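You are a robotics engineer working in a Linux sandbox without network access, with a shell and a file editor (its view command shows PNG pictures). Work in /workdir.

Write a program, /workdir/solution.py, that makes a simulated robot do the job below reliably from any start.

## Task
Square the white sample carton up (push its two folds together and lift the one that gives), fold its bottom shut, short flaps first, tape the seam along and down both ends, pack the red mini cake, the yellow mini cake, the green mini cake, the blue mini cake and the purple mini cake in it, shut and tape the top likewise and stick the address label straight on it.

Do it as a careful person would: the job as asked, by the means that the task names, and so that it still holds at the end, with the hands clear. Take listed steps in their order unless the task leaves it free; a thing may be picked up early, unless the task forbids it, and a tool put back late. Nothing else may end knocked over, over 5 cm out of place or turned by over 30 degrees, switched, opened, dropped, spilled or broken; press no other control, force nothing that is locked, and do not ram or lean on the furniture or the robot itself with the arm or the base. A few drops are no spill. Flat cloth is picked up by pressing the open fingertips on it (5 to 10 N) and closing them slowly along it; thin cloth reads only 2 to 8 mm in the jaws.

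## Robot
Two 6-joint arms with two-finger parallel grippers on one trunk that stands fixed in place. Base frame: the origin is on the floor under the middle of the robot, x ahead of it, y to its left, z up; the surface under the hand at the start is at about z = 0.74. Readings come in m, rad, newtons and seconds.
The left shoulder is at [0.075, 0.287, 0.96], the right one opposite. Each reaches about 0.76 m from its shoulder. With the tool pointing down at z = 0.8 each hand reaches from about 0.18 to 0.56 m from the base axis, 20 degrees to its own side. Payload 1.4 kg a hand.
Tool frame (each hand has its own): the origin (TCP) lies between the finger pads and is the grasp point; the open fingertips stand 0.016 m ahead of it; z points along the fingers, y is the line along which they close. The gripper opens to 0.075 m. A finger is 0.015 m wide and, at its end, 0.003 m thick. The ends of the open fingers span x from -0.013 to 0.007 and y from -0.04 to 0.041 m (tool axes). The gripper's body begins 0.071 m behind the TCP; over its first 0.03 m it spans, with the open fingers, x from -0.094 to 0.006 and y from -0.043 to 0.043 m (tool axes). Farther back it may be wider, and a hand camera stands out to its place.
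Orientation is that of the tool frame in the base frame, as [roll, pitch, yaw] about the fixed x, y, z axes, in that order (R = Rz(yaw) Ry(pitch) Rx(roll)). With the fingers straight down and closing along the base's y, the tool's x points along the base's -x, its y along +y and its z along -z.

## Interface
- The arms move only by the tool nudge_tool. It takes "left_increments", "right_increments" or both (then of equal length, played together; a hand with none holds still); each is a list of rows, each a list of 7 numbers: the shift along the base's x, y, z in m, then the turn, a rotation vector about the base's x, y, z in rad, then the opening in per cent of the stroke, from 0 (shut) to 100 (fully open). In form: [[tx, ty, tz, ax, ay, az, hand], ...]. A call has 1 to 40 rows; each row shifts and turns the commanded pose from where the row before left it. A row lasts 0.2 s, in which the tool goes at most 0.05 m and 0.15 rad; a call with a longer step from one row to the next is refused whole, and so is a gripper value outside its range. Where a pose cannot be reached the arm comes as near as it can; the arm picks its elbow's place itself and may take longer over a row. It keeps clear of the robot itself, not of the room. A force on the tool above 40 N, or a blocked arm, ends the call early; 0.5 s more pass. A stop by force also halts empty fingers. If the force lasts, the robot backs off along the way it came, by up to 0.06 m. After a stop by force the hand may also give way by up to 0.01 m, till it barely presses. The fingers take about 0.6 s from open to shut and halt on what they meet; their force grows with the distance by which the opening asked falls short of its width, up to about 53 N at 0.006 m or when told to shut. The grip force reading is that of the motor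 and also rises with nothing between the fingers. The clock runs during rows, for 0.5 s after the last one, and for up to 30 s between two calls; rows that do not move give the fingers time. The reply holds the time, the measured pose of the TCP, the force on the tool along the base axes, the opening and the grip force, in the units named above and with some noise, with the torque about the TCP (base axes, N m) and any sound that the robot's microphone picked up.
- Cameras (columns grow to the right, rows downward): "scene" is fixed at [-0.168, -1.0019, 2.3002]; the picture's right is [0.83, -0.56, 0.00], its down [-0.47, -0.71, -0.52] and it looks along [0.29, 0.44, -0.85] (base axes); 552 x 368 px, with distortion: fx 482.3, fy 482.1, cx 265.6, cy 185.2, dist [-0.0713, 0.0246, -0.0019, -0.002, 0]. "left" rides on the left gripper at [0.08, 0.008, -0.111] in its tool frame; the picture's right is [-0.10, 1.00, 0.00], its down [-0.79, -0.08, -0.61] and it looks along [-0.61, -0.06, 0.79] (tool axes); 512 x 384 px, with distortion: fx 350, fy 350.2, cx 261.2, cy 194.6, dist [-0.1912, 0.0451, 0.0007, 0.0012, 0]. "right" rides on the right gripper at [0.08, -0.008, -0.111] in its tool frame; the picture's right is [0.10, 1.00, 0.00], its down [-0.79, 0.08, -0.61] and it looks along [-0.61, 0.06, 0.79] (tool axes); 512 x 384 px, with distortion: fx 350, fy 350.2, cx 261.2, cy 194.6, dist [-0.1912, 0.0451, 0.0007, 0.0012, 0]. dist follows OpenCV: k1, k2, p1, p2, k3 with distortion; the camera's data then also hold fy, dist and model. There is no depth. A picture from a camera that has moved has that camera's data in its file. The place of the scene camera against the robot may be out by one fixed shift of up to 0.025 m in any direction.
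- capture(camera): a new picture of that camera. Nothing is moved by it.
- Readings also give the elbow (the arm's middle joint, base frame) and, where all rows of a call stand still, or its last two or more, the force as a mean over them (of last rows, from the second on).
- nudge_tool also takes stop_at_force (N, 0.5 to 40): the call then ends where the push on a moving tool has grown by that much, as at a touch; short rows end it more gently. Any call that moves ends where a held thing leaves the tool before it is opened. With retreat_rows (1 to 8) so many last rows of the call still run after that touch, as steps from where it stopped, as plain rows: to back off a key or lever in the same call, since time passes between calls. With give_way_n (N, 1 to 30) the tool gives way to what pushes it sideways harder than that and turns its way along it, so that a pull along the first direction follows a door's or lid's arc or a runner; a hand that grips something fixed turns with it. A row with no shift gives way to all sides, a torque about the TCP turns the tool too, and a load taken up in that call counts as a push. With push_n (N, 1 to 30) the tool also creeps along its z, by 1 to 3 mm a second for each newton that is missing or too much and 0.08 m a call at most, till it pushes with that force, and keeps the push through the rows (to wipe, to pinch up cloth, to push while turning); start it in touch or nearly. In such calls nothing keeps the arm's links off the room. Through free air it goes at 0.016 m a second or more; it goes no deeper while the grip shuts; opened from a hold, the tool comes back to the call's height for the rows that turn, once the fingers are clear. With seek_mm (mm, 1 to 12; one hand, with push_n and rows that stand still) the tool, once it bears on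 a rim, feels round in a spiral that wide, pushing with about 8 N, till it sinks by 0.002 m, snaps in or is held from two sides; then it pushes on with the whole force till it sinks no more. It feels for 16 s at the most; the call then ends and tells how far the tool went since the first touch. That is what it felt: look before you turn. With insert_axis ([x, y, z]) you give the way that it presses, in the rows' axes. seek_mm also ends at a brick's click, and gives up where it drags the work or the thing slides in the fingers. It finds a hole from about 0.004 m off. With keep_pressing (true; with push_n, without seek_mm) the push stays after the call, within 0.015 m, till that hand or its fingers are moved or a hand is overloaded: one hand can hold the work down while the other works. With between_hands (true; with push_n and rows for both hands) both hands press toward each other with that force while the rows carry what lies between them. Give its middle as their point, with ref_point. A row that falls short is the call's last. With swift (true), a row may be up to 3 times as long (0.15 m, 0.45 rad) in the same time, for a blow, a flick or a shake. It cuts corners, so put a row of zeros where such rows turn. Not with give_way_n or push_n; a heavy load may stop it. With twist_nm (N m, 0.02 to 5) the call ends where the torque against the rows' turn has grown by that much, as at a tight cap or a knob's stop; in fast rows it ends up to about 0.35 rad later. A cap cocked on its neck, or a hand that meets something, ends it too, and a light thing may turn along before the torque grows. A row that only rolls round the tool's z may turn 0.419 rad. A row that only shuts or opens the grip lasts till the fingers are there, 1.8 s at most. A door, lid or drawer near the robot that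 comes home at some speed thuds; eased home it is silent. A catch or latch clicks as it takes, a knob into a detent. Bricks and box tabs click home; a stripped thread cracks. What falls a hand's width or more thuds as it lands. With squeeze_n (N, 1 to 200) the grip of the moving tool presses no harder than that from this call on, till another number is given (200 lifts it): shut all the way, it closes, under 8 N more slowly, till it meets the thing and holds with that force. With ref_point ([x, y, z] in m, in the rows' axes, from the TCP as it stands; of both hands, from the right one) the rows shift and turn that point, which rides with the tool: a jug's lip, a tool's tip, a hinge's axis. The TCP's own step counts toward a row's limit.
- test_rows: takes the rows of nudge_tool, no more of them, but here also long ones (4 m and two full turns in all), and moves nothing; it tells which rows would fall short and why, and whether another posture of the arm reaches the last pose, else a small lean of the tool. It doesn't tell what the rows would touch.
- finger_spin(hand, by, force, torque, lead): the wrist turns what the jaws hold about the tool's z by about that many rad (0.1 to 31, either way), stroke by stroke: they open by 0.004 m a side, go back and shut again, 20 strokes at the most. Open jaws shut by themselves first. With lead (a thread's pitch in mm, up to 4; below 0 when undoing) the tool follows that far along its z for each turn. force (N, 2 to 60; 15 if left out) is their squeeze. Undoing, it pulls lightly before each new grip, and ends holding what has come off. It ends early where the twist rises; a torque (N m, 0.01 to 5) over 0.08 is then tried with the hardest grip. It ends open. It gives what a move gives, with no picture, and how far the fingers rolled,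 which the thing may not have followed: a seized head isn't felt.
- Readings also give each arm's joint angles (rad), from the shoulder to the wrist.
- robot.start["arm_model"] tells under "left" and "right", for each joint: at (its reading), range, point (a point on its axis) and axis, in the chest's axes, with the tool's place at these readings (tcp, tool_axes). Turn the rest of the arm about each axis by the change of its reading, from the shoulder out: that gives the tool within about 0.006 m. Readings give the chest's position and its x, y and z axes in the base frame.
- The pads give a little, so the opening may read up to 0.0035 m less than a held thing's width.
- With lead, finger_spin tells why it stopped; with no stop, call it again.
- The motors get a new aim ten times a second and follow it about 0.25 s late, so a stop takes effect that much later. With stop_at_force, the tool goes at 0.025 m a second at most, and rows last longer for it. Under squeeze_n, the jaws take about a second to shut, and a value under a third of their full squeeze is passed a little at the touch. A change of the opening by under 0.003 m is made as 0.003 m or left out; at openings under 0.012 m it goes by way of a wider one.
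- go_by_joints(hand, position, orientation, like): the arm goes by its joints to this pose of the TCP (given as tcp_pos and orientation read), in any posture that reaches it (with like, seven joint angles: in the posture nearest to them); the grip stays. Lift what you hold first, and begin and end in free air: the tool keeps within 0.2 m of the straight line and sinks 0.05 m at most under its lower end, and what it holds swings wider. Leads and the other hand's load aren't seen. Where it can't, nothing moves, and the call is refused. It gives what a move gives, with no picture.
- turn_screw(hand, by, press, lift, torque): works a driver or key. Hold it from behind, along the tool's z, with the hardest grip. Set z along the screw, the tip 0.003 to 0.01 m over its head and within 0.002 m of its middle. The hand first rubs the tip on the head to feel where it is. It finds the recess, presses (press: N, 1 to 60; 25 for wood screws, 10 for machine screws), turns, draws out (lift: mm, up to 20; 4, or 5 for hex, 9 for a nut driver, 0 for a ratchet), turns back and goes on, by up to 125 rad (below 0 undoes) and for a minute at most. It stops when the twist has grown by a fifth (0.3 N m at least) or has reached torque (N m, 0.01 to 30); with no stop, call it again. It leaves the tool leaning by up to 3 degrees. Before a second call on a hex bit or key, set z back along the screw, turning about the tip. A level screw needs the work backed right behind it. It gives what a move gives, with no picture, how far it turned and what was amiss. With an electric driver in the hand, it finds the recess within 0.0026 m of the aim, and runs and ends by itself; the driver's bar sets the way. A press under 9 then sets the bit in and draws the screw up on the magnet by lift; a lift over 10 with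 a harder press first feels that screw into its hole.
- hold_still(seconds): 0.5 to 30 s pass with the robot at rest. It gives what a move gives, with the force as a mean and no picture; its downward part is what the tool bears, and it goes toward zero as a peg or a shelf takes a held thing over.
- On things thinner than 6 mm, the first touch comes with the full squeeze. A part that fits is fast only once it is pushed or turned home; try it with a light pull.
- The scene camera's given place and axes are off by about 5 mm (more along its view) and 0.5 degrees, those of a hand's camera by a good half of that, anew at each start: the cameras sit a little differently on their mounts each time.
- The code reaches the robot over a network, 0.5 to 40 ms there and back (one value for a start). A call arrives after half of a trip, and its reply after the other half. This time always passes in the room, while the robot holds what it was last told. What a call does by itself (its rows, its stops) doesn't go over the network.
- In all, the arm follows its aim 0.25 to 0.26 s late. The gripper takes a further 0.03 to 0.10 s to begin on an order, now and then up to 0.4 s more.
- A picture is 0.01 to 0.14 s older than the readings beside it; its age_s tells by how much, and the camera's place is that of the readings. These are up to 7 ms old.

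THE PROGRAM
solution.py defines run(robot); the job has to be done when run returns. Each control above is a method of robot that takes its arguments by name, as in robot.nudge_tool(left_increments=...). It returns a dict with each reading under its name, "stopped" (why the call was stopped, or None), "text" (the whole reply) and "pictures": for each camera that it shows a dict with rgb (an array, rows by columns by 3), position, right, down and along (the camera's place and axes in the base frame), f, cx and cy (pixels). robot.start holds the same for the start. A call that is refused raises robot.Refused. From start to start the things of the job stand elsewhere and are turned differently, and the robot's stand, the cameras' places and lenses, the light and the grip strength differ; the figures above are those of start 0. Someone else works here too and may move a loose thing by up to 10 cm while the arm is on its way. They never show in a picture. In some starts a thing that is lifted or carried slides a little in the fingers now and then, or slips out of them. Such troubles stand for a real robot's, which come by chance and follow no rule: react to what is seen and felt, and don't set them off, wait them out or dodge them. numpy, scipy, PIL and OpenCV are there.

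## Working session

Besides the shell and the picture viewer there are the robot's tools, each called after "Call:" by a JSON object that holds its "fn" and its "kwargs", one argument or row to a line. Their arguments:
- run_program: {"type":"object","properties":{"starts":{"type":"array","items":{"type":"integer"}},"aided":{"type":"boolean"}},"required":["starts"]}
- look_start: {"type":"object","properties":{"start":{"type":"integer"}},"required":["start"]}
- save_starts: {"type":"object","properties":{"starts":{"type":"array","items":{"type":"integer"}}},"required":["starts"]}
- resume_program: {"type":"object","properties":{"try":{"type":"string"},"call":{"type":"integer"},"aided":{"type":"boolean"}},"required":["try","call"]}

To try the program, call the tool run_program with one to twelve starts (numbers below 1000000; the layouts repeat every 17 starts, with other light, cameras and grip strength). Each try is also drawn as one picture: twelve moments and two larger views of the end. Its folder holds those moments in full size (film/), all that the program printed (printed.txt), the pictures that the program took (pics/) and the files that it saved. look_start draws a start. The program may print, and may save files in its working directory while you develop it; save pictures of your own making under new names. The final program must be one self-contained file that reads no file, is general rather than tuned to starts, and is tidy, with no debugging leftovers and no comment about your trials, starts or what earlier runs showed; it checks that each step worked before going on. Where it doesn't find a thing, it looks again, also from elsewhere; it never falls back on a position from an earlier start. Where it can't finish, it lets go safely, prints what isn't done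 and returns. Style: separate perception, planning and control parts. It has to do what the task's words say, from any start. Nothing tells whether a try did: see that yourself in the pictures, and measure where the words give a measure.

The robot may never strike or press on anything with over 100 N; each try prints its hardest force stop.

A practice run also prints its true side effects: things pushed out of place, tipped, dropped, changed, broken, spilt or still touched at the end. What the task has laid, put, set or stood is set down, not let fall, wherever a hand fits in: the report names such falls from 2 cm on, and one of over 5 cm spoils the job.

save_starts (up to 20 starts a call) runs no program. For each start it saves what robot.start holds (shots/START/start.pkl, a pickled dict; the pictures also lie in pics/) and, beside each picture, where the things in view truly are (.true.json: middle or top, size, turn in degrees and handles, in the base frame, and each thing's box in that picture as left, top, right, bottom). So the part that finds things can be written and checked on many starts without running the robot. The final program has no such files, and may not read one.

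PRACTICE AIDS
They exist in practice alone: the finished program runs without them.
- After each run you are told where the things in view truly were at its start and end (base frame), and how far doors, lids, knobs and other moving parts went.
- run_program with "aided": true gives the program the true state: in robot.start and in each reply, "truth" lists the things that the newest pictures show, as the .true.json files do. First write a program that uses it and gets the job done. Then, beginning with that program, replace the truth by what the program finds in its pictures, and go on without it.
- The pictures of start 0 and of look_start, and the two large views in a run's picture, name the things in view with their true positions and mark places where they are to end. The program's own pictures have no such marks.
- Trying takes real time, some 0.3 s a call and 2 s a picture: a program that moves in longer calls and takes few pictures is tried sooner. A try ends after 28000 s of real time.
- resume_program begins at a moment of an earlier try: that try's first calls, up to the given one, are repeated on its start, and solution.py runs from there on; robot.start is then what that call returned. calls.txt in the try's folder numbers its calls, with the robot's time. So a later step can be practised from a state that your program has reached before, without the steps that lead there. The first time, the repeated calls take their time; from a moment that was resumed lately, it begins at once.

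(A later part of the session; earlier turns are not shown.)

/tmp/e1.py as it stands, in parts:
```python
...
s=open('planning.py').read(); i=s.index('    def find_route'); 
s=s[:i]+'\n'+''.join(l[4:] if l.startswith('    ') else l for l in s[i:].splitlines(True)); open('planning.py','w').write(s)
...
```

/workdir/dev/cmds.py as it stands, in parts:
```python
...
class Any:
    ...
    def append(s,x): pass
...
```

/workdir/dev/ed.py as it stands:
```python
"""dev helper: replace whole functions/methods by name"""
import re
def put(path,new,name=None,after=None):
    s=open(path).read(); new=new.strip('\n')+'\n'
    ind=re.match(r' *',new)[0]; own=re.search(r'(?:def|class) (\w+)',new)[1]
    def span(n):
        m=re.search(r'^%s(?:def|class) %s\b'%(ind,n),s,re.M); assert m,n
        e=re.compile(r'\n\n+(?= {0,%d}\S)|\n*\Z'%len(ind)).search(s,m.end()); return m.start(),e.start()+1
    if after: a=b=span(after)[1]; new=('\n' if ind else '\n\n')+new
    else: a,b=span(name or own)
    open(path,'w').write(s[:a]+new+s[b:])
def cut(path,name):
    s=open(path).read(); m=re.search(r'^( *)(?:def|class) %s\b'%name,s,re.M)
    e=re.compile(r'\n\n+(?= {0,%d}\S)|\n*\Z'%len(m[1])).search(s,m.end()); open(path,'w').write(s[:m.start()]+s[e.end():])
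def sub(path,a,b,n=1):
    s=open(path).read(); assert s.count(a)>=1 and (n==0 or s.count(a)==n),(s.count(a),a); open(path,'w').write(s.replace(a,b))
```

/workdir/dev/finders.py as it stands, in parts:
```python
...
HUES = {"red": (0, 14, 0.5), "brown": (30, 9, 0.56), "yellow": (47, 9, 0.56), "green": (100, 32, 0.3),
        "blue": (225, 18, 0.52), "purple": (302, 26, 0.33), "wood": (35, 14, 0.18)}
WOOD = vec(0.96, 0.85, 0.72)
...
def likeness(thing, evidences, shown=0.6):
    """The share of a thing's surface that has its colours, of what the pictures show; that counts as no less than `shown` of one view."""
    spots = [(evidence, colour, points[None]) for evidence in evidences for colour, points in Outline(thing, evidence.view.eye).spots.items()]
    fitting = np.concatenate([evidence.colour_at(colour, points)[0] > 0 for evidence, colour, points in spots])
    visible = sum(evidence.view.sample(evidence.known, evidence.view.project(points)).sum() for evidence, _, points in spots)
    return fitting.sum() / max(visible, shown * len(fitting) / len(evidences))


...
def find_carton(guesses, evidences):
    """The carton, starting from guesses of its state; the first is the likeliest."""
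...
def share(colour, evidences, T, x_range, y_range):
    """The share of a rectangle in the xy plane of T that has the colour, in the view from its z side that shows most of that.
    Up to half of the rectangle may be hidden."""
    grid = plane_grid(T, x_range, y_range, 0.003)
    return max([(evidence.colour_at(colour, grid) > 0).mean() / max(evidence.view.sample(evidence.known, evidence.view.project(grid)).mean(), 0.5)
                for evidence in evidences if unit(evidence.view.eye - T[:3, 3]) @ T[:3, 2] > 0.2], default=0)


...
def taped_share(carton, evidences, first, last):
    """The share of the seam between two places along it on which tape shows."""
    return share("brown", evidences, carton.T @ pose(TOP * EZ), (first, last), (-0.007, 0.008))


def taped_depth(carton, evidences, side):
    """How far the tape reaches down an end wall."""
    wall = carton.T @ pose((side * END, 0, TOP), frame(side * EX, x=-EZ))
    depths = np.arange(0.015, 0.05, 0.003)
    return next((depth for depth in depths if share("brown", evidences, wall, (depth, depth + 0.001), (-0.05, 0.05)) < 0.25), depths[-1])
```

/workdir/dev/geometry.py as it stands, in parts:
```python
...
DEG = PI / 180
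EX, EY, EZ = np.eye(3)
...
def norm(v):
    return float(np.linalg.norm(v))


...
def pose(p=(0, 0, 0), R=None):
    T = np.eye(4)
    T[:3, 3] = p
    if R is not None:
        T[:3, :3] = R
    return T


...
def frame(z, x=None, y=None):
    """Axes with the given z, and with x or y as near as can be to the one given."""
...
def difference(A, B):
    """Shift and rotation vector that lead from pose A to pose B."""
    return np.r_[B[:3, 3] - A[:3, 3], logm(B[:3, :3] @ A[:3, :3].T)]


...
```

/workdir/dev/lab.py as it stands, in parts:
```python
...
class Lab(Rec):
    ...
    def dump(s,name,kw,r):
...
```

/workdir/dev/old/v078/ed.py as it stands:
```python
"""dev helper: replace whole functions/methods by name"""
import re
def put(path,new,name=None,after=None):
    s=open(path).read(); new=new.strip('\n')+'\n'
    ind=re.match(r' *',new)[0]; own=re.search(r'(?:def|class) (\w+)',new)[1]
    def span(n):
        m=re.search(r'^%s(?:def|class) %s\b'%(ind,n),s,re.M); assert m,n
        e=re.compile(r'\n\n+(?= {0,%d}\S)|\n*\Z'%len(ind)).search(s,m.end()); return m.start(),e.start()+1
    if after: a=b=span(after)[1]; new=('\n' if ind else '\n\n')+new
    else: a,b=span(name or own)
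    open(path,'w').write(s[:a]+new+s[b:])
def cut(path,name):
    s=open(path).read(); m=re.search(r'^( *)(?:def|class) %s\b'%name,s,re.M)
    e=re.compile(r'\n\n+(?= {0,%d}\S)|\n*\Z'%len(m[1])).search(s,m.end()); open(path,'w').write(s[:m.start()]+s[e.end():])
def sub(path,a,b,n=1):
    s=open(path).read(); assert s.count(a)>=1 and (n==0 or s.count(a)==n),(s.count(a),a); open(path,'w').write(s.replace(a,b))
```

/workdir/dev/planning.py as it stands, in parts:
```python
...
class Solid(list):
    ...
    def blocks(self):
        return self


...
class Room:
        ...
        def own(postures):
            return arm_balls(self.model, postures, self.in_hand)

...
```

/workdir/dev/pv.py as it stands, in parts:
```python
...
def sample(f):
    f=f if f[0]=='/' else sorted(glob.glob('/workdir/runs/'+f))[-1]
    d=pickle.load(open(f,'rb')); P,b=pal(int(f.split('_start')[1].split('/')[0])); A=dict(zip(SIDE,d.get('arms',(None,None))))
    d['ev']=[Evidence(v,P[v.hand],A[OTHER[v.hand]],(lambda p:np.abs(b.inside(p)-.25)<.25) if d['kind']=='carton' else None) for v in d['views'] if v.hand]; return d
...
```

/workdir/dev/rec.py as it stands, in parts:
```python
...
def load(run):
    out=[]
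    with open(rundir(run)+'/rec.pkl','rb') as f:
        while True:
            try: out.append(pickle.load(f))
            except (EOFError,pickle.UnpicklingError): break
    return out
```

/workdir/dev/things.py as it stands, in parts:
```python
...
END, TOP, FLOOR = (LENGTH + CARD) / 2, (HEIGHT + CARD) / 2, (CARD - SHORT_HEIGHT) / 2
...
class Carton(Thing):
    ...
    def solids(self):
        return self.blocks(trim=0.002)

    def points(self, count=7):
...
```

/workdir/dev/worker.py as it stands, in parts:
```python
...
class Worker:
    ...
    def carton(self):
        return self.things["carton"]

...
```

```bash
cd /workdir/dev; export OMP_NUM_THREADS=1 OPENBLAS_NUM_THREADS=1; cat > /tmp/ev.py <<'E'
from pv import *
out={}
fs=sorted(glob.glob('/workdir/runs/08[5789]*/see_*_carton.pkl'))
for f in fs[int(sys.argv[2])::2]:
    d=pickle.load(open(f,'rb')); c=d['things']['carton']
    if not any(g.shut for g in d['guesses']): continue
    d=sample(f); x=find_carton(d['guesses'],d['ev']); t=d['true']
    out[f]=(norm((x.middle-t.middle)[:2])*1000,abs(difference(t.T,x.T)[5]/DEG),x.shut,t.shut,likeness(x,d['ev']),taped_share(x,d['ev'],-.115,.115),taped_share(x,d['ev'],-.055,.025))
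pickle.dump(out,open('/tmp/%s_%s.pkl'%tuple(sys.argv[1:3]),'wb'))
E
cat > /tmp/sh.py <<'E'
import pickle,sys,numpy as np
np.set_printoptions(precision=2,suppress=True)
o={**pickle.load(open('/tmp/%s_0.pkl'%sys.argv[1],'rb')),**pickle.load(open('/tmp/%s_1.pkl'%sys.argv[1],'rb'))}
A=np.array(list(o.values()),float); print(len(A)); print(np.percentile(A,(0,5,50,90,98,100),axis=0))
for f,v in o.items():
    if v[0]>6 or v[2]!=v[3] or .05<v[6]<.95: print(f[14:],np.round(np.array(v,float),2))
E
time (./py /tmp/ev.py old 0 & ./py /tmp/ev.py old 1; wait); ./py /tmp/sh.py old
cat > /tmp/e.py <<'E'
from ed import *
put('planning.py','''
class Film(Block):
    """A thin cover that hides the edges under it and shows none of its own."""

    def edges(self):
        return np.zeros((0, 2, 3))
''',after='Block')
sub('things.py','''        return self.blocks(trim=0.002)
''','''        tape = [Film(self.T, (-END, END), (-0.012, 0.012), (TOP, TOP + 0.002), "tape")] if self.shut else []
        return self.blocks(trim=0.002) + tape
''')
sub('finders.py','''"purple": (302, 26, 0.33), "wood": (35, 14, 0.18)}''','''"purple": (302, 26, 0.33), "wood": (35, 14, 0.18), "tape": (32, 11, 0.38)}''')
sub('finders.py','''share("brown", evidences, carton.T''','''share("tape", evidences, carton.T''')
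sub('finders.py','''share("brown", evidences, wall''','''share("tape", evidences, wall''')
E
./py /tmp/e.py; grep -n "class Film" -B3 -A8 planning.py;  (./py /tmp/ev.py new 0 & ./py /tmp/ev.py new 1; wait); ./py /tmp/sh.py new
```

```text
259
[[ 0.11  0.    0.    0.    0.72  0.    0.  ]
 [ 0.82  0.03  0.    0.    0.73  0.    0.  ]
 [ 2.74  0.36  1.    1.    0.77  1.    1.  ]
 [ 5.32  0.96  1.    1.    0.96  1.01  1.  ]
 [ 8.45  1.35  1.    1.    0.98  1.01  1.02]
 [14.5   4.48  1.    1.    0.99  1.01  1.04]]
087_start295/see_362_carton.pkl [6.95 0.07 0.   0.   0.96 0.   0.  ]
088_start308/see_320_carton.pkl [8.46 0.4  0.   0.   0.98 0.   0.  ]
088_start310/see_317_carton.pkl [6.84 0.63 1.   1.   0.78 1.01 1.  ]
088_start310/see_679_carton.pkl [7.04 0.25 1.   1.   0.75 1.   1.  ]
088_start310/see_704_carton.pkl [7.91 0.13 1.   1.   0.74 1.   1.  ]
088_start316/see_314_carton.pkl [6.71 0.22 1.   1.   0.8  1.01 1.  ]
088_start323/see_670_carton.pkl [14.5   4.48  1.    1.    0.74  0.85  0.93]
089_start327/see_322_carton.pkl [7.99 0.16 1.   1.   0.81 1.   1.  ]
089_start327/see_346_carton.pkl [6.58 0.16 0.   0.   0.97 0.   0.  ]
089_start327/see_700_carton.pkl [6.93 0.06 1.   1.   0.73 1.   1.  ]
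089_start327/see_741_carton.pkl [8.45 0.14 1.   1.   0.83 0.49 0.  ]
087_start293/see_280_carton.pkl [7.53 0.45 0.   0.   0.88 0.   0.  ]
088_start309/see_325_carton.pkl [6.89 0.33 0.   0.   0.96 0.   0.  ]
088_start310/see_306_carton.pkl [8.73 1.05 1.   1.   0.79 1.   1.  ]
088_start310/see_330_carton.pkl [10.39  0.89  0.    0.    0.98  0.    0.  ]
088_start310/see_686_carton.pkl [8.5  0.2  1.   1.   0.73 1.   1.  ]
088_start310/see_724_carton.pkl [8.6  0.93 1.   1.   0.85 0.49 0.  ]
089_start327/see_333_carton.pkl [8.04 1.17 1.   1.   0.79 1.   1.  ]
089_start327/see_693_carton.pkl [6.99 0.46 1.   1.   0.76 1.   1.  ]
089_start327/see_721_carton.pkl [6.51 0.33 1.   1.   0.73 1.   1.  ]
91-        return tf(self.T, box_edges(*self.half.round(5)))
92-
93-
94:class Film(Block):
95-    """A thin cover that hides the edges under it and shows none of its own."""
96-
97-    def edges(self):
98-        return np.zeros((0, 2, 3))
99-
100-
101-class Drum(Block):
102-    """A cylinder about the z axis of a frame."""
259
[[ 0.39  0.    0.    0.    0.79  0.    0.  ]
 [ 0.82  0.04  0.    0.    0.83  0.    0.  ]
 [ 2.78  0.4   1.    1.    0.87  1.    1.  ]
 [ 5.35  1.01  1.    1.    0.96  1.01  1.  ]
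 [ 8.03  1.46  1.    1.    0.98  1.01  1.02]
 [10.39  2.01  1.    1.    0.99  1.01  1.04]]
087_start295/see_362_carton.pkl [6.95 0.07 0.   0.   0.96 0.   0.  ]
088_start308/see_320_carton.pkl [8.46 0.4  0.   0.   0.98 0.   0.  ]
088_start310/see_317_carton.pkl [6.84 0.63 1.   1.   0.87 1.01 1.  ]
088_start310/see_679_carton.pkl [7.04 0.25 1.   1.   0.86 1.   1.  ]
088_start310/see_704_carton.pkl [6.1  0.25 1.   1.   0.89 1.   1.  ]
088_start316/see_314_carton.pkl [6.71 0.22 1.   1.   0.87 1.01 1.  ]
089_start327/see_322_carton.pkl [7.99 0.16 1.   1.   0.89 1.   1.  ]
089_start327/see_346_carton.pkl [6.58 0.16 0.   0.   0.97 0.   0.  ]
089_start327/see_700_carton.pkl [6.93 0.06 1.   1.   0.85 1.   1.  ]
089_start327/see_741_carton.pkl [8.45 0.14 1.   1.   0.84 0.51 0.  ]
087_start293/see_280_carton.pkl [7.53 0.45 0.   0.   0.88 0.   0.  ]
088_start309/see_325_carton.pkl [6.89 0.33 0.   0.   0.96 0.   0.  ]
088_start310/see_306_carton.pkl [7.95 1.05 1.   1.   0.87 1.   1.  ]
088_start310/see_330_carton.pkl [10.39  0.89  0.    0.    0.98  0.    0.  ]
088_start310/see_686_carton.pkl [8.5  0.2  1.   1.   0.85 1.   1.  ]
088_start310/see_724_carton.pkl [8.21 0.93 1.   1.   0.84 0.49 0.  ]
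089_start327/see_333_carton.pkl [8.04 1.17 1.   1.   0.88 1.   1.  ]
089_start327/see_693_carton.pkl [6.99 0.46 1.   1.   0.88 1.   1.  ]
089_start327/see_721_carton.pkl [6.11 0.71 1.   1.   0.86 1.   1.  ]
real	2m38.693s
user	5m4.805s
sys	0m3.231s
```

```bash
cd /workdir/dev; export OMP_NUM_THREADS=1 OPENBLAS_NUM_THREADS=1; cat > /tmp/a.py <<'E'
from pv import *
rows=[]
for f in sorted(glob.glob('/workdir/runs/08[5789]*/see_*_tape.pkl')):
    d=sample(f); c=d['things']['carton']
    for side in (-1,1):
        wall = c.T @ pose((side * END, 0, TOP), frame(side * EX, x=-EZ))
        rows.append((share("tape",d['ev'],wall,(.015,.05),(.045,.07)),share("tape",d['ev'],wall,(.015,.05),(-.07,-.045))))
print(np.percentile(rows,(50,95,99,100),axis=0))
E
./py /tmp/a.py; grep "^SEE\|^TROU\|^FOUND" ../runs/089_start336/log.txt | head -14 | cut -c1-250;  grep "^SEE\|^TROU\|^THING\|^LIFT" ../runs/089_start334/log.txt | head -24 | cut -c1-150; cat plans.py
```

```text
[[0. 0.]
 [0. 0.]
 [0. 0.]
 [0. 0.]]
FOUND gun [ 0.57 -0.58] [-5 1 -0.5] carton [ 0.53 -0.25] [-0 -2 -0.0] feeder [0.62 0.18] [-2 -2 -0.1] red [0.33 0.25] [1 -2 0.0] yellow [0.35 0.11] [-0 -1 0.0] green [ 0.37 -0.02] [-1 -1 0.0] blue [0.43 0.14] [-1 -1 0.0] purple [0.53 0.06] [-3 -2 0.0
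SEE 73 drag at [ 0.485 -0.238  0.747] yaw -80.8 z[-0.99 -0.16  0.  ] shear 86.7 LRNF 0 0 0 0 / 0 0 0 0 off 25 -1 9.2 like 0.99 ERR -2 -2 0.2 z-1 sh-1.3 fl 0 0 0 0
SEE 81 drag at [ 0.477 -0.236  0.747] yaw -83.9 z[-0.99 -0.11  0.  ] shear 86.7 LRNF 0 0 0 0 / 0 0 0 0 off 17 1 6.1 like 1.00 ERR -1 0 0.3 z-1 sh-1.3 fl 0 0 0 0
SEE 89 drag at [ 0.472 -0.237  0.747] yaw -85.4 z[-1.   -0.08  0.  ] shear 86.7 LRNF 0 0 0 0 / 0 0 0 0 off 12 0 4.6 like 1.00 ERR -1 1 0.2 z-1 sh-1.3 fl 0 0 0 0
SEE 97 drag at [ 0.472 -0.237  0.747] yaw -86.2 z[-1.   -0.07  0.  ] shear 86.7 LRNF 0 0 0 0 / 0 0 0 0 off 12 -0 3.8 like 1.00 ERR -1 1 -0.3 z-1 sh-1.3 fl 0 0 0 0
SEE 105 drag at [ 0.47  -0.238  0.747] yaw -86.2 z[-1.   -0.07  0.  ] shear 86.7 LRNF 0 0 0 0 / 0 0 0 0 off 10 -1 3.8 like 1.00 ERR -2 0 -0.1 z-1 sh-1.3 fl 0 0 0 0
SEE 113 drag at [ 0.471 -0.24   0.747] yaw -86.9 z[-1.   -0.05  0.  ] shear 86.7 LRNF 0 0 0 0 / 0 0 0 0 off 11 -3 3.1 like 1.00 ERR -0 -2 -0.3 z-1 sh-1.3 fl 0 0 0 0
TROUBLE 113 the flat carton does not come to its place < upend:177 square:137 make_room:61
SEE 128 recover at [ 0.47  -0.239  0.747] yaw -86.6 z[-1.   -0.06  0.  ] shear 86.7 LRNF 0 0 0 0 / 0 0 0 0 off -1 1 0.4 like 1.00 ERR -1 -1 0.2 z-0 sh-1.3 fl 0 0 0 0
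SEE 136 drag at [ 0.47  -0.24   0.747] yaw -87.3 z[-1.   -0.05  0.  ] shear 86.7 LRNF 0 0 0 0 / 0 0 0 0 off 10 -3 2.7 like 1.00 ERR -1 -2 -0.6 z-0 sh-1.3 fl 0 0 0 0
SEE 144 drag at [ 0.467 -0.238  0.747] yaw -87.3 z[-1.   -0.05  0.  ] shear 86.7 LRNF 0 0 0 0 / 0 0 0 0 off 7 -1 2.7 like 1.00 ERR -2 -0 -0.0 z-0 sh-1.3 fl 0 0 0 0
SEE 186 make_room at [ 0.467 -0.239  0.747] yaw -86.9 z[-1.   -0.05  0.  ] shear 86.7 LRNF 0 0 0 0 / 0 0 0 0 off 0 -1 0.4 like 1.00 ERR -2 -1 0.3 z-0 sh-1.3 fl 0 0 0 0
SEE 212 lean_over at [ 0.465 -0.166  0.828] yaw -86.6 z[-1.   -0.06  0.  ] shear -2.7 LRNF 2 0 0 -4 / 0 0 0 0 off 3 -14 0.4 like 0.98 ERR -3 -1 -0.1 z-0 sh-1.3 fl 2 0 0 -4
SEE 223 stand_up at [ 0.418 -0.215  0.877] yaw -70.4 z[ 0. -0.  1.] shear 8.0 LRNF -2 0 0 8 / 0 0 0 0 off -32 5 -0.4 like 0.94 ERR -2 -0 0.0 z0 sh-0.6 fl -2 1 0 1
THING 54 yellow off 0 0 0.0 like 0.95 ERR 1 1 0.0
LIFT 58 left yellow width 0.0532
THING 70 purple off 2 2 0.0 like 0.92 ERR 2 2 0.0
LIFT 74 right purple width 0.0539
THING 85 gun off 2 2 0.6 like 0.97 ERR 3 4 0.8
LIFT 95 right gun width 0.0220
SEE 113 drag at [ 0.443 -0.336  0.747] yaw -115.9 z[-0.9   0.44  0.  ] shear 86.7 LRNF 0 0 0 0 / 0 0 0 0 off 2 4 -9.2 like 1.00 ERR 1 -1 0.4 z-1 sh-1.
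SEE 121 drag at [ 0.389 -0.338  0.747] yaw -100.0 z[-0.98  0.17  0.  ] shear 86.7 LRNF 0 0 0 0 / 0 0 0 0 off 4 -3 0.0 like 1.00 ERR 0 0 0.2 z-1 sh-1.3
SEE 125 make_room at [ 0.39  -0.338  0.747] yaw -100.0 z[-0.98  0.17  0.  ] shear 86.7 LRNF 0 0 0 0 / 0 0 0 0 off 1 0 0.0 like 1.01 ERR 1 0 0.2 z-0 sh
SEE 146 lean_over at [ 0.403 -0.248  0.828] yaw -100.4 z[-0.98  0.18  0.  ] shear -1.3 LRNF 0 0 0 0 / 0 0 0 0 off -2 5 -0.4 like 0.99 ERR -1 1 0.3 z-0
SEE 157 stand_up at [ 0.425 -0.223  0.877] yaw -68.5 z[ 0. -0.  1.] shear 2.7 LRNF 0 0 0 2 / 0 0 0 0 off -25 -3 1.5 like 0.94 ERR -0 1 -0.0 z0 sh-0.2 
SEE 170 spread at [ 0.449 -0.22   0.877] yaw -58.6 z[0. 0. 1.] shear 1.3 LRNF 0 2 -27 -23 / 0 0 0 0 off -1 0 0.4 like 0.95 ERR -3 0 -0.4 z0 sh-0.7 fl 
SEE 189 fold_alone at [ 0.447 -0.217  0.877] yaw -56.7 z[0. 0. 1.] shear 1.3 LRNF 0 58 -29 -27 / 0 0 0 0 off -2 3 1.9 like 0.95 ERR -0 -0 0.7 z0 sh-0.
SEE 206 crease at [ 0.45  -0.221  0.877] yaw -58.2 z[0. 0. 1.] shear 2.7 LRNF 0 96 -29 -27 / 0 0 0 0 off 3 -4 -1.5 like 0.95 ERR -1 0 0.3 z0 sh0.4 fl 
SEE 236 fold_far_flap at [ 0.444 -0.224  0.877] yaw -56.3 z[0. 0. 1.] shear 2.7 LRNF 87 90 -29 50 / 0 0 0 0 off -6 -3 1.9 like 0.87 ERR -0 2 0.1 z0 sh
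SEE 254 fold_alone at [ 0.448 -0.221  0.877] yaw -58.6 z[0. 0. 1.] shear 1.3 LRNF 87 88 50 46 / 0 0 0 0 off 4 3 -2.3 like 0.91 ERR 0 0 0.3 z0 sh0.9 fl
SEE 264 slide_to at [ 0.451 -0.221  0.877] yaw -54.1 z[0. 0. 1.] shear 0.0 LRNF 99 104 52 48 / 0 0 0 0 off 1 -1 -1.1 like 0.88 ERR -1 0 -0.1 z0 sh-0.4
THING 267 gun off 4 -6 1.2 like 0.98 ERR 3 4 0.2
TROUBLE 267 there is no room or reach to take the tape gun < close:292 take_gun:235 require:104
SEE 282 recover at [ 0.453 -0.221  0.877] yaw -53.4 z[0. 0. 1.] shear 1.3 LRNF 100 88 50 48 / 0 0 0 0 off 2 -0 0.8 like 0.89 ERR 1 0 0.6 z0 sh0.9 fl 1
THING 285 gun off -1 -1 0.0 like 0.98 ERR 2 3 0.2
LIFT 295 right gun width 0.0220
THING 308 gun off -1 2 0.0 like 1.00 ERR 2 4 1.0
LIFT 318 right gun width 0.0218
from mover import *


# =====================================================================================
# Planning: the motions of each step
# =====================================================================================
PADS_DOWN = ATTITUDES[(ATTITUDES[:, 2, 2] < -0.55) & (ATTITUDES[:, 2, 0] < 0.6)]  # at other leans the smooth finger touches first
STEEP = PADS_DOWN[PADS_DOWN[:, 2, 2] < -0.75]
FLAP_ENTRY, PINCH_OPENING, OFF_FLAP = 0.052, 0.035, pose((0, 0, 0.046))
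EYE = vec(0.08, 0, -0.111)
STANDING = ("feeder", "bench", "board", "trunk")
STANDING_YAW, FOLDING_YAW, TAPING_YAW = -70 * DEG, -59 * DEG, -53 * DEG


def plan_view(arms, hand, target, direction, distance=0.42, beside=None):
    """A pose from which the hand's camera looks at the target, as nearly as can be along the direction, and past the other hand
    where it is or at the pose beside."""
    sight = unit(vec(-0.47, -0.046 * SIDE[hand], 0.88))
    attitudes = ATTITUDES[ATTITUDES @ sight @ unit(direction) > 0.6]
    poses = np.concatenate([poses_at([target], attitudes, EYE + reach * sight)[0] for reach in (distance, distance - 0.07)])
    other, radii = arms.spheres(OTHER[hand], arms.aimed(OTHER[hand]) if beside is None else beside)
    merits = kept_apart(arms, hand, poses, arms.merits(hand, poses, STROKE, alone=False, ends=0), STROKE, (other, radii + 0.02)) - 0.1
    eyes = poses[:, :3, 3] + poses[:, :3, :3] @ EYE
    line = eyes[:, None] + np.linspace(0.1, 0.7, 7)[:, None] * (target - eyes)[:, None]
    hidden = np.clip(0.05 - gaps_between((line, np.zeros(7)), (other, radii)), 0, 0.1)
    swing = np.abs(arms.model[hand].rough_joints(poses) - arms.posture(hand)).max(1)
    liking = 0.4 * poses[:, :3, :3] @ sight @ unit(direction) - 0.025 * swing - 2 * hidden + 0.3 * np.linalg.norm(eyes - target, axis=1)
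    return best(poses, merits, "look", 0.2, np.where(merits > 0, liking, -9))


def plan_drag(arms, carton, goal, spots):
    """Closed fingertips on spots of the carton's upper side, and their paths as they take it to the goal."""
    cartons = [carton.moved_to(between(carton.T, goal, part)) for part in np.linspace(0, 1, 4)]
    poses = {hand: poses_at([c.at(*spot) for c in cartons], STEEP) for hand, spot in spots.items()}
    merits = {hand: [np.minimum(arms.merits(hand, row, 0, ("carton", "table"), c.blocks(), ends=4), -0.62 - STEEP[:, 2, 2])
                     for row, c in zip(poses[hand], cartons)] for hand in spots}
    if len(spots) == 2:
        return smoothest_pair(arms, poses, merits, 0)
    path, merit = smoothest(poses["right"], merits["right"])
    return {"right": path}, merit


def clearance(arms, points, names):
    """The least distance between points and the named things."""
    return min(block.distance(points).min() for name in names for block in arms.things[name].blocks())


def room_for(arms, points):
    """The merit of a place or way of the carton, given by its points, for being clear of the other things and on the table."""
    others = [name for name in arms.things if name not in ("carton", "table")]
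    return 10 * min(clearance(arms, points, others), arms.things["bench"].inside(points).min() + 0.06)


def fold_tool(hand, flat, along_wall, height):
    """A closed fingertip on the middle line of the flat carton, measured from the middle of its lower long wall."""
    place, yaw = footing(flat)
    u, tilt = heading(yaw), {"left": 32, "right": 25}[hand] * DEG
    return placed(frame(SIDE[hand] * u * np.sin(tilt) - EZ * np.cos(tilt), x=cross(u, EZ)), TIP, tf(on_table(place, yaw), (along_wall, 0, height)))


def fold_stop(flat):
    """The left hand on the table beside the carton's left fold."""
    return fold_tool("left", flat, -0.124, 0)


def on_arc(flat, angle):
    """The right hand on the carton's right fold when the short walls stand at this angle (degrees)."""
    return fold_tool("right", flat, LENGTH / 2 + 0.169 * np.cos(angle * DEG), 0.002 + 0.169 * np.sin(angle * DEG))


def squaring_poses(flat):
    return {"left": np.array([fold_tool("left", flat, *spot) for spot in ((-0.132, 0.05), (-0.115, 0.004), (-0.16, 0.04), (-0.24, 0.12))]),
            "right": np.array([fold_tool("right", flat, 0.32, height) for height in (0.007, 0.05)] + [on_arc(flat, angle) for angle in (20, 60, 100, 138)])}


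def squaring_sweep(flat):
    return np.concatenate([lying_carton(*footing(flat), shear * DEG).points(19) for shear in (88, 0, -16, -32, -48)])


def standing_site(arms, yaw):
    """The pose on the table at which the standing carton is best worked on."""
    sites = [on_table((x, y), yaw) for x in np.arange(0.42, 0.475, 0.01) for y in np.arange(-0.26, -0.155, 0.01)]
    outline, merits = Carton(pose(TOP * EZ)).points(), []
    for site in sites:
        points = tf(site, outline)
        merits.append(10 * min(clearance(arms, points, STANDING), arms.things["bench"].inside(points).min() + 0.06))
    return best(sites, merits, "stand the carton", 0.25, [-norm(site[:2, 3] - (0.445, -0.222)) for site in sites])


def plan_squaring_site(arms, flat, enough):
    """The flat carton at the nearest place where it can be squared and, if possible, stood up; where it lies, if that has merit enough."""
    stand, movable = standing_site(arms, STANDING_YAW), [name for name in arms.things if name not in (*STANDING, "table")]
    sites = [lying_carton((x, y), yaw * DEG, FLAT) for x in np.arange(0.34, 0.5, 0.02) for y in np.arange(-0.25, -0.14, 0.02) for yaw in (-100, -90, -80)]
    tests = (lambda site: 10 * min(clearance(arms, squaring_sweep(site), STANDING) - 0.006, arms.things["bench"].inside(np.r_[footing(site)[0], 0]) - 0.08),
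             lambda site: min(arms.merits(hand, poses, 0, ("table",)).min() for hand, poses in squaring_poses(site).items()),
             lambda site: 0.06 + 0.6 * plan_stand_up(arms, site.sheared(0), stand, HEIGHT / 2 + FLAP)[2])
    with arms.supposing(dict.fromkeys(movable)):
        return first_fit(flat, sites, tests, "square the carton", enough, 0.13)


def squaring_zone(arms, flat, there):
    """Points that the carton and the hands pass as it is brought to its site, squared and stood up."""
    way = [flat.moved_to(between(flat.T, there.T, part)).points() for part in (0.33, 0.66) if there is not flat]
    hands = [arms.spheres(hand, poses, 0) for hand, poses in squaring_poses(there).items()]
    hands = [(centres - radii[:, None] * EZ).reshape(-1, 3) for centres, radii in hands]
    stands = [Carton(raised(standing_site(arms, yaw), TOP)).points() for yaw in (STANDING_YAW, TAPING_YAW)]
    return np.concatenate([squaring_sweep(there)] + way + hands + stands)


def plan_stand_up(arms, carton, site, foot):
    """The right hand's path as it holds the upper flap and rolls the lying carton onto its far end, which is `foot`
    from the middle. Returns the pose that meets the flap, the path, its merit and the carton at the end."""
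    corner, apex = vec(0, -(WIDTH + CARD) / 2, -foot), np.arctan2(foot + 0.05, 0.175)
    first, yaw, last = azimuth(carton.T[:3, 0]), azimuth(site[:3, 0]), tf(site, (0, corner[1], 0))
    start = tf(pose((*carton.T[:2, 3], TABLE_Z - corner[1]), lying(first)), corner)
    tips = np.r_[np.linspace(0, apex, 5), np.linspace(apex, PI / 2, 5)[1:]]
    cartons = [carton.moved_to(placed(lying(first + (yaw - first) * part) @ rx(-tip), corner, start + (last - start) * part))
               for tip, part in zip(tips, np.minimum(1, tips / apex))]
    slopes = np.arange(0, 125, 5) * DEG
    grips = np.array([pose((0, side, 0.065), frame(vec(0, flip * np.sin(slant * DEG), -np.cos(slant * DEG)), y=flip * EX))
                      for side in (-0.04, 0, 0.04) for slant in (-36, -25, -12, 0, 10, 21) for flip in (1, -1)])
    merits = np.full((len(tips), len(grips), len(slopes)), -1.0)
    for row, c, tip in zip(merits, cartons, tips):
        lead = np.interp(tip, [0, apex, PI / 2], [0, 18 * DEG, -25 * DEG])
        fit = (slopes - tip > lead - 1e-6) & (slopes - tip < (31 if tip == 0 else 46) * DEG)
        flaps = np.array([c.flap(FAR_FLAP, tip - slope) for slope in slopes[fit]])
        row[:, fit] = arms.merits("right", flaps[None] @ grips[:, None], 0.02, ("carton",), c.blocks((FAR_FLAP,)), ends=6)
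    meets = np.array([[pose((carton.flap(FAR_FLAP) @ grip)[:3, 3], (cartons[0].flap(FAR_FLAP, -slope) @ grip)[:3, :3]) for slope in slopes[:7]]
                      for grip in grips])
    for back in (0, FLAP_ENTRY):
        merits[0, :, :7] = np.minimum(merits[0, :, :7], arms.merits("right", drawn_back(meets, back), 0.05, ("carton",)) - 0.05)
    leaving = drawn_back(np.array([cartons[-1].flap(FAR_FLAP, PI / 2 - slope) for slope in slopes])[None] @ grips[:, None], 0.045)
    merits[-1] = np.minimum(merits[-1], arms.merits("right", leaving, 0.05, ("carton",)) + 0.05)
    merits = np.minimum(merits, 0.3 - 1.5 * np.abs(grips[:, 1, 3, None]) - 0.12 * np.abs(grips[:, 1, 2, None]))
    merits[0] = np.minimum(merits[0], 0.3 - 0.25 * slopes)
    k, chosen, merit = roomiest(merits, 6)
    return meets[k, chosen[0]], [c.flap(FAR_FLAP, tip - slopes[j]) @ grips[k] for c, tip, j in zip(cartons, tips, chosen)], merit, cartons[-1]


def plan_rising_site(arms, carton, foot):
    """The lying carton at the nearest place where it can be stood up."""
    stand = standing_site(arms, STANDING_YAW)
    sites = [carton.moved_to(pose((x, y, carton.T[2, 3]), lying(yaw * DEG)))
             for x in np.arange(0.36, 0.53, 0.02) for y in np.arange(-0.29, -0.14, 0.02) for yaw in (-100, -90, -80)]
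    tests = (lambda site: room_for(arms, site.points(19)), lambda site: plan_stand_up(arms, site, stand, foot)[2])
    return first_fit(carton, sites, tests, "stand the carton up", -0.01, 0.1)


def plan_lay_down(arms, carton):
    """The right fingertip presses beside the far top edge of the upside-down carton, tips it beyond its balance and lets it down
    by sliding up its face. Returns the path, its merit and the lying carton."""
    foot, spot = vec(0, (WIDTH + CARD) / 2, -HEIGHT / 2 - FLAP), vec(0, 0.066, TOP)
    cartons = [carton.moved_to(carton.T @ placed(rx(-tip * DEG), foot, foot)) for tip in (0, 12, 24, 35, 46, 56, 64, 90)]
    points = [c.at(*spot) for c in cartons[:5]]
    poses = poses_at(points + [points[-1] + rise * EZ for rise in (0.03, 0.06, 0.11)], ATTITUDES)
    merits = [np.min([arms.merits("right", row, 0, ("carton",), c.blocks(), ends=6), -ATTITUDES[:, :, 2] @ c.T[:3, 2] - upright,
< truncated lines 199-275 >
...      merits[-1] = kept_apart(arms, hand, poses, merits[-1], opening, beside)
    k, slants, merit = roomiest(np.array(merits), 2)
    require(merit, "fold a flap")
    return ([T @ grips[k, slants[0]] for T in (carton.flap(key) @ OFF_FLAP, carton.flap(key))],
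            [Step(c.flap(key) @ grips[k, slants[0]], -force * EZ) for c in pinched[1:]],
            [Step(poses[k, j], -push * EZ, tips[k, j], opening) for (poses, tips, opening), j, push in zip(steps, slants[1:], pushes)])


def plan_trapping(arms, carton):
    """The folds of the left short flap by the right hand, which stays on it, and of the far flap over it by the left hand."""
    far = plan_fold(arms, "left", carton.folded({LEFT_FLAP: PI / 2}), FAR_FLAP, 90)
    centres, radii = arms.spheres("left", far[0] + [step.T for step in far[1][:3]], PINCH_OPENING)
    edge = carried(carton.flap(FAR_FLAP, 48 * DEG), balls((0, -0.12, 0.08), (0, 0.12, 0.08), 0.012, 13))
    beside = np.concatenate([centres, np.tile(edge[:, :3], (len(centres), 1, 1))], 1), np.r_[radii, edge[:, 3]]
    return plan_fold(arms, "right", carton, LEFT_FLAP, 100, beside), far


def plan_crease(arms, hand, carton, key, last):
    """Open fingers astride a wall: the inner one presses the folded flap down, then they close on both up to the last angle. Returns the steps."""
    grips, merits, steps = flap_grips(key), [], []
    for angle, gap, force in ((45, 0.02, 0), (75, 0.012, 2), (95, 0.01, 3.5), (115, 0.008, 3.5), (132, 0.002, 4), (143, 0, 3), (last, 0, 2)):
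        inner = ry(-angle * DEG) @ vec(CARD / 2, 0, 0.058)
        opening = CARD / 2 + gap - inner[0]
        poses = carton.hinge(*key) @ pose(inner + vec(opening / 2, 0, -0.06)) @ grips
        merits.append(np.minimum(arms.merits(hand, poses, opening, ("carton",), carton.folded({key: PI}).blocks((key,), (key,)), ends=4),
                                 -0.55 - grips[..., 2, 2]))
        steps.append((poses, force, opening))
    k, (j,), merit = roomiest(np.min(merits, 0)[None])
    require(merit, "crease a flap")
    return [Step(poses[k, j], -force * EZ, opening=opening) for poses, force, opening in steps]


def presses(arms, hand, carton, spots, opening=0.0, alone=True):
    """Poses of fingertips that press on spots of the shut carton, and their merits; open ones stand astride the seam."""
    u, v, up = carton.T[:3, :3].T
    attitudes = PADS_DOWN
    if opening:
        attitudes = np.array([frame(u * np.sin(lean) - up * np.cos(lean), y=flip * v) for lean in np.arange(-32, 40, 5) * DEG for flip in (1, -1)])
    poses = poses_at([carton.at(x, y, TOP + 0.002) for x, y in spots], attitudes).reshape(-1, 4, 4)
    top = [Block(carton.T, (-END, END), (-WIDTH / 2, WIDTH / 2), (-TOP, TOP))]
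    return poses, np.minimum(*(arms.merits(hand, T, opening, ("carton",), top, alone, ends=4) for T in (poses, pose(0.05 * EZ) @ poses)))


def plan_press(arms, hand, carton, along_seam, opening=0.0, alone=True):
    poses, merits = presses(arms, hand, carton, [(along_seam, 0)], opening, alone)
    return best(poses, merits, "press on the carton", 0.25, -0.03 * poses[:, 2, 2])


def gun_grip(slant, along_handle, flip, lean=0):
    """The tool on the handle of the lying gun, slanted along it and leaning across it (degrees)."""
    return pose((along_handle, 0.033, -0.007), rx(-lean * DEG) @ frame(vec(np.sin(slant * DEG), 0, -np.cos(slant * DEG)), x=flip * EX))


TAPING_GRIP = gun_grip(12, -0.188, 1)
CARRYING_GRIPS = np.array([TAPING_GRIP] + [gun_grip(slant, along_handle, -1, lean) for lean in range(0, 36, 7)
                                           for slant, along_handle in ((10, -0.215), (25, -0.2), (40, -0.195))])


def gun_merits(arms, gun, grips):
    poses = gun.T @ grips
    return np.minimum(*(arms.merits("right", T, 0.045, ("gun", "table"), gun.blocks()[:2]) for T in (poses, pose(0.06 * EZ) @ poses)))


def gun_upright(carton, x, z, raised):
    """The gun with its roller at (x, z) on the seam's plane, rolling toward -x, the handle raised so many degrees from that way."""
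    ahead = -unit(carton.T[:3, 0] * vec(1, 1, 0))
    return pose(carton.at(x, 0, z), frame(cross(EZ, ahead), x=-np.cos(raised * DEG) * ahead - np.sin(raised * DEG) * EZ))


def cake_grips(tilts, yaws):
    """Poses of the tool in a cake's frame: the fingers close level, and the tool tilts about that line."""
    return np.array([pose((0, 0, 0.029), rz(yaw * DEG) @ ry(tilt * DEG) @ FINGERS_DOWN) for tilt in tilts for yaw in yaws])


CAKE_OPENING, CAKE_TILTS, CAKE_YAWS = 0.075, (-50, -40, -30, -20, -10, 0, 10, 20), range(0, 360, 15)
CAKE_SPOTS = ((-0.076, -0.08, 0.04), (-0.076, -0.08, -0.04), (-0.012, -0.028, 0.04), (-0.012, -0.028, -0.04), (0.028, 0.012, 0))


def cake_merits(arms, hand, name, T):
    """Merits by (tilt, yaw) of the grips on a cake that stands at T."""
    poses = T @ cake_grips(CAKE_TILTS, CAKE_YAWS)
    table = np.minimum(*(arms.merits(hand, P, CAKE_OPENING, (name,), ends=0) * 1.5 for P in (pose(0.008 * EZ) @ poses, pose(0.06 * EZ) @ poses)))
    return table.reshape(len(CAKE_TILTS), -1)


def later_merit(arms, name, T):
    """The merit of the best grip of either hand on a cake at T, once the open carton stands at its site."""
    with arms.supposing({"carton": ready_to_pack(standing_site(arms, FOLDING_YAW))}):
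        return max(cake_merits(arms, hand, name, T).max() for hand in SIDE)


def hemmed_in(arms, name):
    """Whether a cake had better be fetched before the carton stands in the way."""
    T = arms.things[name].T
    return later_merit(arms, name, T) < min(0.12, max(cake_merits(arms, hand, name, T).max() for hand in SIDE) - 0.02)


def plan_cake_move(arms, name, zone, tilts=None):
    """A free spot for a cake clear of the zone's points, where it can be taken again (given tilts: by the right hand with one of them).
    Returns the hand that carries it there, the tilt of its grip and its pose at the spot."""
    cake, others = arms.things[name], [other for other in arms.things if other not in (name, "table")]
    spots = [on_table((x, y)) for x in np.arange(0.22, 0.62, 0.025) for y in np.arange(-0.1, 0.34, 0.025)]
    spots = [T for T in spots if arms.things["bench"].inside(T[:3, 3]) > 0.05 and cake.moved_to(T).blocks()[0].distance(zone).min() > 0.03
             and clearance(arms, T[:3, 3] + np.outer((0.02, 0.075), EZ), others) > Cake.RADIUS + 0.022]
    spots.sort(key=lambda T: norm(T[:2, 3] - (0.33, -0.1)) + 0.3 * norm(T[:3, 3] - cake.T[:3, 3]))
    taking, found = {hand: cake_merits(arms, hand, name, cake.T).max(1) for hand in SIDE}, (-9,)
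    for T in spots:
        for hand in [hand for hand in SIDE if taking[hand].max() > found[0]]:
            setting = cake_merits(arms, hand, name, T)
            merits = np.minimum(np.minimum(taking[hand], setting.max(1)), 0.15) - 0.0002 * np.abs(CAKE_TILTS)
            retaking = later_merit(arms, name, T) - 0.05 if tilts is None else cake_merits(arms, "right", name, T)[tilts].max()
            merit, tilt = min(merits.max(), retaking), merits.argmax()
            if merit > found[0]:
                found = (merit, hand, tilt, T @ cake_grips([CAKE_TILTS[tilt]], CAKE_YAWS)[setting[tilt].argmax()])
        if found[0] > 0.08:
            break
    require(found[0], "move the %s cake" % name)
    return found[1:]


def plan_packing(arms, carton, number):
    """For each tilt of the grip, the right hand's roomiest way to lower a cake into the carton and slide it along the floor to the
    spot of that number. Returns paths of the tool and their merits."""
    first, last, y = CAKE_SPOTS[number]
    leans = np.array([pose((0, 0, 0.02 + 0.022 * np.sin(lean * DEG)), expm(heading(way) * lean * DEG)) @ pose((0, 0, -0.02))
                      for lean, count in ((0, 1), (8, 6), (15, 8)) for way in np.arange(count) * 2 * PI / count])
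    held = leans[None] @ cake_grips(CAKE_TILTS, CAKE_YAWS)[:, None]
    paths = np.array([carton.T @ pose(vec(*place) + FLOOR * EZ) @ held for place in (
        (0.7 * first, 0, 0.12), (first, y, 0.052), (first, y, 0.006), (last, y, 0.004), (last, y, 0.04))])
    beside = carton.blocks([key for key in carton.flaps if key[0] == -1])
    beside += [Drum(carton.T @ pose((*spot[1:], FLOOR)), Cake.RADIUS + 0.002, (0, Cake.HEIGHT)) for spot in CAKE_SPOTS[:number]]
    merits = np.min([arms.merits("right", poses, 0.066, ("carton", *COLOURS), beside, ends=0) for poses in paths], 0)
    merits = (np.minimum(merits, 0.25) + leans[:, 2, 2] - 1).reshape(len(CAKE_TILTS), -1)
    return paths.reshape(len(paths), len(merits), -1, 4, 4).swapaxes(0, 1)[np.arange(len(merits)), :, merits.argmax(1)], merits.max(1)


PEEL_TWIST = 1 * DEG  # how far the label turns in the fingers as it is peeled off
LABEL_GRIPS = np.array([pose((0.001 - Feeder.LABEL[0] / 2, 0, 0), ry(pitch * DEG) @ frame(heading(skew * DEG), y=flip * EZ))
                        for skew in (0, -15, 15, -30, 30, -42) for pitch in (20, 30) for flip in (1, -1)])


def label_on(carton, back=0.0, height=0.0, pitch=0.0):
    """The frame of the label as it is brought onto the middle of the carton's top, held at its left end."""
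    half = Feeder.LABEL[0] / 2
    return carton.T @ pose((-half - 0.015 - back, 0, TOP + height), rz(PEEL_TWIST) @ ry(pitch * DEG)) @ pose((half, 0, 0))


def label_merits(arms, carton):
    """Merits of the grips for peeling the label off beside this carton and for laying it on."""
    label = arms.things["feeder"].T
    taking, laying = np.array([[label, shifted(label, -0.04 * label[:3, 0])],
                               [label_on(carton, 0, 0.012, 12), label_on(carton, 0.07, 0.07, 20)]])[:, :, None] @ LABEL_GRIPS
    with arms.supposing({"carton": carton}):
        return np.minimum(arms.merits("left", taking, 0.035, ("feeder",), ends=0), arms.merits("left", laying, 0.035, ("carton",), ends=0)).min(0)


def plan_labelling_site(arms, carton):
    """The carton where it stands, or as much farther from the feeder as the left hand needs."""
    others = [name for name in arms.things if name not in ("carton", "table")]
    sites = [carton] + [carton.moved_to(shifted(carton.T, -shift * EY)) for shift in (0.04, 0.07, 0.1)]
    merits = [min(label_merits(arms, site).max(), 10 * clearance(arms, site.points(), others)) for site in sites]
    return best(sites, merits, "take the label", 0.05, -0.01 * np.arange(len(sites)))


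def plan_gun_move(arms, gun, places, liking, taping=False):
    """A grip on the gun and one of the places (guns) to put it; for taping, one where the taping grip fits."""
    others = [name for name in arms.things if name not in ("gun", "table")]
    first, found = gun_merits(arms, gun, CARRYING_GRIPS), (-9, None, None)
    for k in np.argsort(-np.asarray(liking)):
        place = places[k]
        merit = 10 * min(clearance(arms, place.points(), others), arms.things["bench"].inside(tf(place.T, Gun.CENTRE)) - 0.05)
        if merit > found[0]:
            merits = gun_merits(arms, place, CARRYING_GRIPS)
            both = np.minimum(first, merits)
            chosen = np.argmax(np.minimum(both, 0.06) + 0.01 * both - 0.2 * np.abs(CARRYING_GRIPS[:, 2, 1]))
            merit = min(merit, merits[chosen] + 0.03, merits[0] if taping else 9)
            if merit > found[0] and first[chosen] > -0.04:
                found = (merit, CARRYING_GRIPS[chosen], place)
        if found[0] > 0.08:
            break
    require(found[0], "move the tape gun")
    return found[1:]


def gun_places(yaws):
    return [Gun.lying_at((x, y), yaw * DEG) for x in np.arange(0.36, 0.53, 0.02) for y in np.arange(-0.72, -0.55, 0.02) for yaw in yaws]


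WALL_RUN, TOP_RUN = END + Gun.ROLLER, TOP + Gun.ROLLER
TAPE_PATH = [
    # roller x, z; least and most raise of the handle; force along x, z
    (WALL_RUN + 0.035, TOP - 0.04, 100, 135, 0, 0),
    (WALL_RUN + 0.016, TOP - 0.04, 110, 140, 0, 0),
    (WALL_RUN + 0.006, TOP - 0.042, 110, 140, 0, 0),
    (WALL_RUN, TOP - 0.044, 115, 135, -6, 0),
    (WALL_RUN, TOP - 0.028, 115, 135, -6, 1),
    (WALL_RUN, TOP - 0.012, 110, 130, -6, 1),
    (WALL_RUN, TOP - 0.009, 110, 130, -0.7, 1),
    (WALL_RUN, TOP_RUN + 0.007, 105, 120, 0, 1),
    (END - 0.007, TOP_RUN + 0.007, 95, 110, -0.5, 0),
    (END - 0.012, TOP_RUN + 0.003, 90, 105, -0.5, 0),
    (END - 0.012, TOP_RUN, 90, 105, -0.5, -8),
    (END - 0.05, TOP_RUN, 80, 100, -1, -10),
    (0.03, TOP_RUN, 80, 100, -1, -11),
    (-0.02, TOP_RUN, 70, 95, -1, -11),
    (-0.065, TOP_RUN, 60, 90, -1, -11),
    (-0.092, TOP_RUN, 50, 75, -1, -9),
    (-END + 0.015, TOP_RUN, 45, 60, -0.5, -8),
    (-END + 0.011, TOP_RUN, 35, 50, -0.5, -1),
    (-WALL_RUN - 0.006, TOP_RUN, 30, 40, -1, 0),
    (-WALL_RUN - 0.006, TOP - 0.004, 25, 35, -0.5, -0.5),
    (-WALL_RUN - 0.003, TOP - 0.013, 25, 35, 0, -0.7),
    (-WALL_RUN, TOP - 0.014, 25, 35, 6, -0.7),
    (-WALL_RUN, TOP - 0.03, 25, 30, 6, -0.7),
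    (-WALL_RUN, TOP - 0.04, 25, 30, 6, -0.7),
    (-WALL_RUN, TOP - 0.046, 25, 30, 6, -0.7)]
UNDER_WAY, HAND_OVER = 5, 12  # the points of that path from which the tape has taken hold, and at which the left hand steps aside
HOLDING_FORCE = 17
GRIP_GIVE, ROLLER_DRIFT = 0.004, 0.004  # how far the gun gives way upward and sideways as it presses on the top


def plan_taping(arms, carton, grip):
    """The raise of the gun's handle (degrees) at each point of the tape's path."""
    raises = np.arange(25, 140, 5)
    merits = []
    for x, z, least, most, _, _ in TAPE_PATH:
        row = arms.merits("right", [gun_upright(carton, x, z, raised) @ grip for raised in raises], 0.022, ("carton", "gun"), ends=0)
        merits.append([np.where((raises >= least) & (raises <= most), np.minimum(row, 0.25) - 0.0005 * np.abs(raises - (least + most) / 2), -1)])
    _, chosen, merit = roomiest(np.array(merits), 6)
    require(merit, "tape the seam")
    return raises[chosen]


def plan_hold(arms, carton, steps):
    """A fingertip of the left hand that holds the carton down beside the gun's steps, no nearer to the edge than it has to be.
    The robot keeps the commanded postures apart, so these need room as well as the true ones."""
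    poses, merits = presses(arms, "left", carton, [(x, y) for x in (-0.098, -0.08) for y in (0.046, 0.054, 0.061, 0.068)])
    centres, radii = arms.spheres("right", [step.T for step in steps], 0.022)
    merits = kept_apart(arms, "left", poses, merits, 0, (centres, radii + 0.008))
    require(merits.max(), "hold the carton")
    chosen = np.argsort(-merits)[:min(250, np.sum(merits > -0.05))]
    poses, (centres, radii) = poses[chosen], arms.commanded_spheres("right", steps, 0.022)
    own = arms.commanded_spheres("left", [Step(T, -HOLDING_FORCE * EZ) for T in poses], 0)
    merits = np.minimum(merits[chosen], 10 * np.min([gaps_between(own, (row[None], radii + 0.028)) for row in centres], 0))
    return best(poses, merits, "hold the carton", 0.14, -0.03 * poses[:, 2, 2] - 4 * (poses @ np.r_[TIP, 1])[:, :3] @ carton.T[:3, 1])
```

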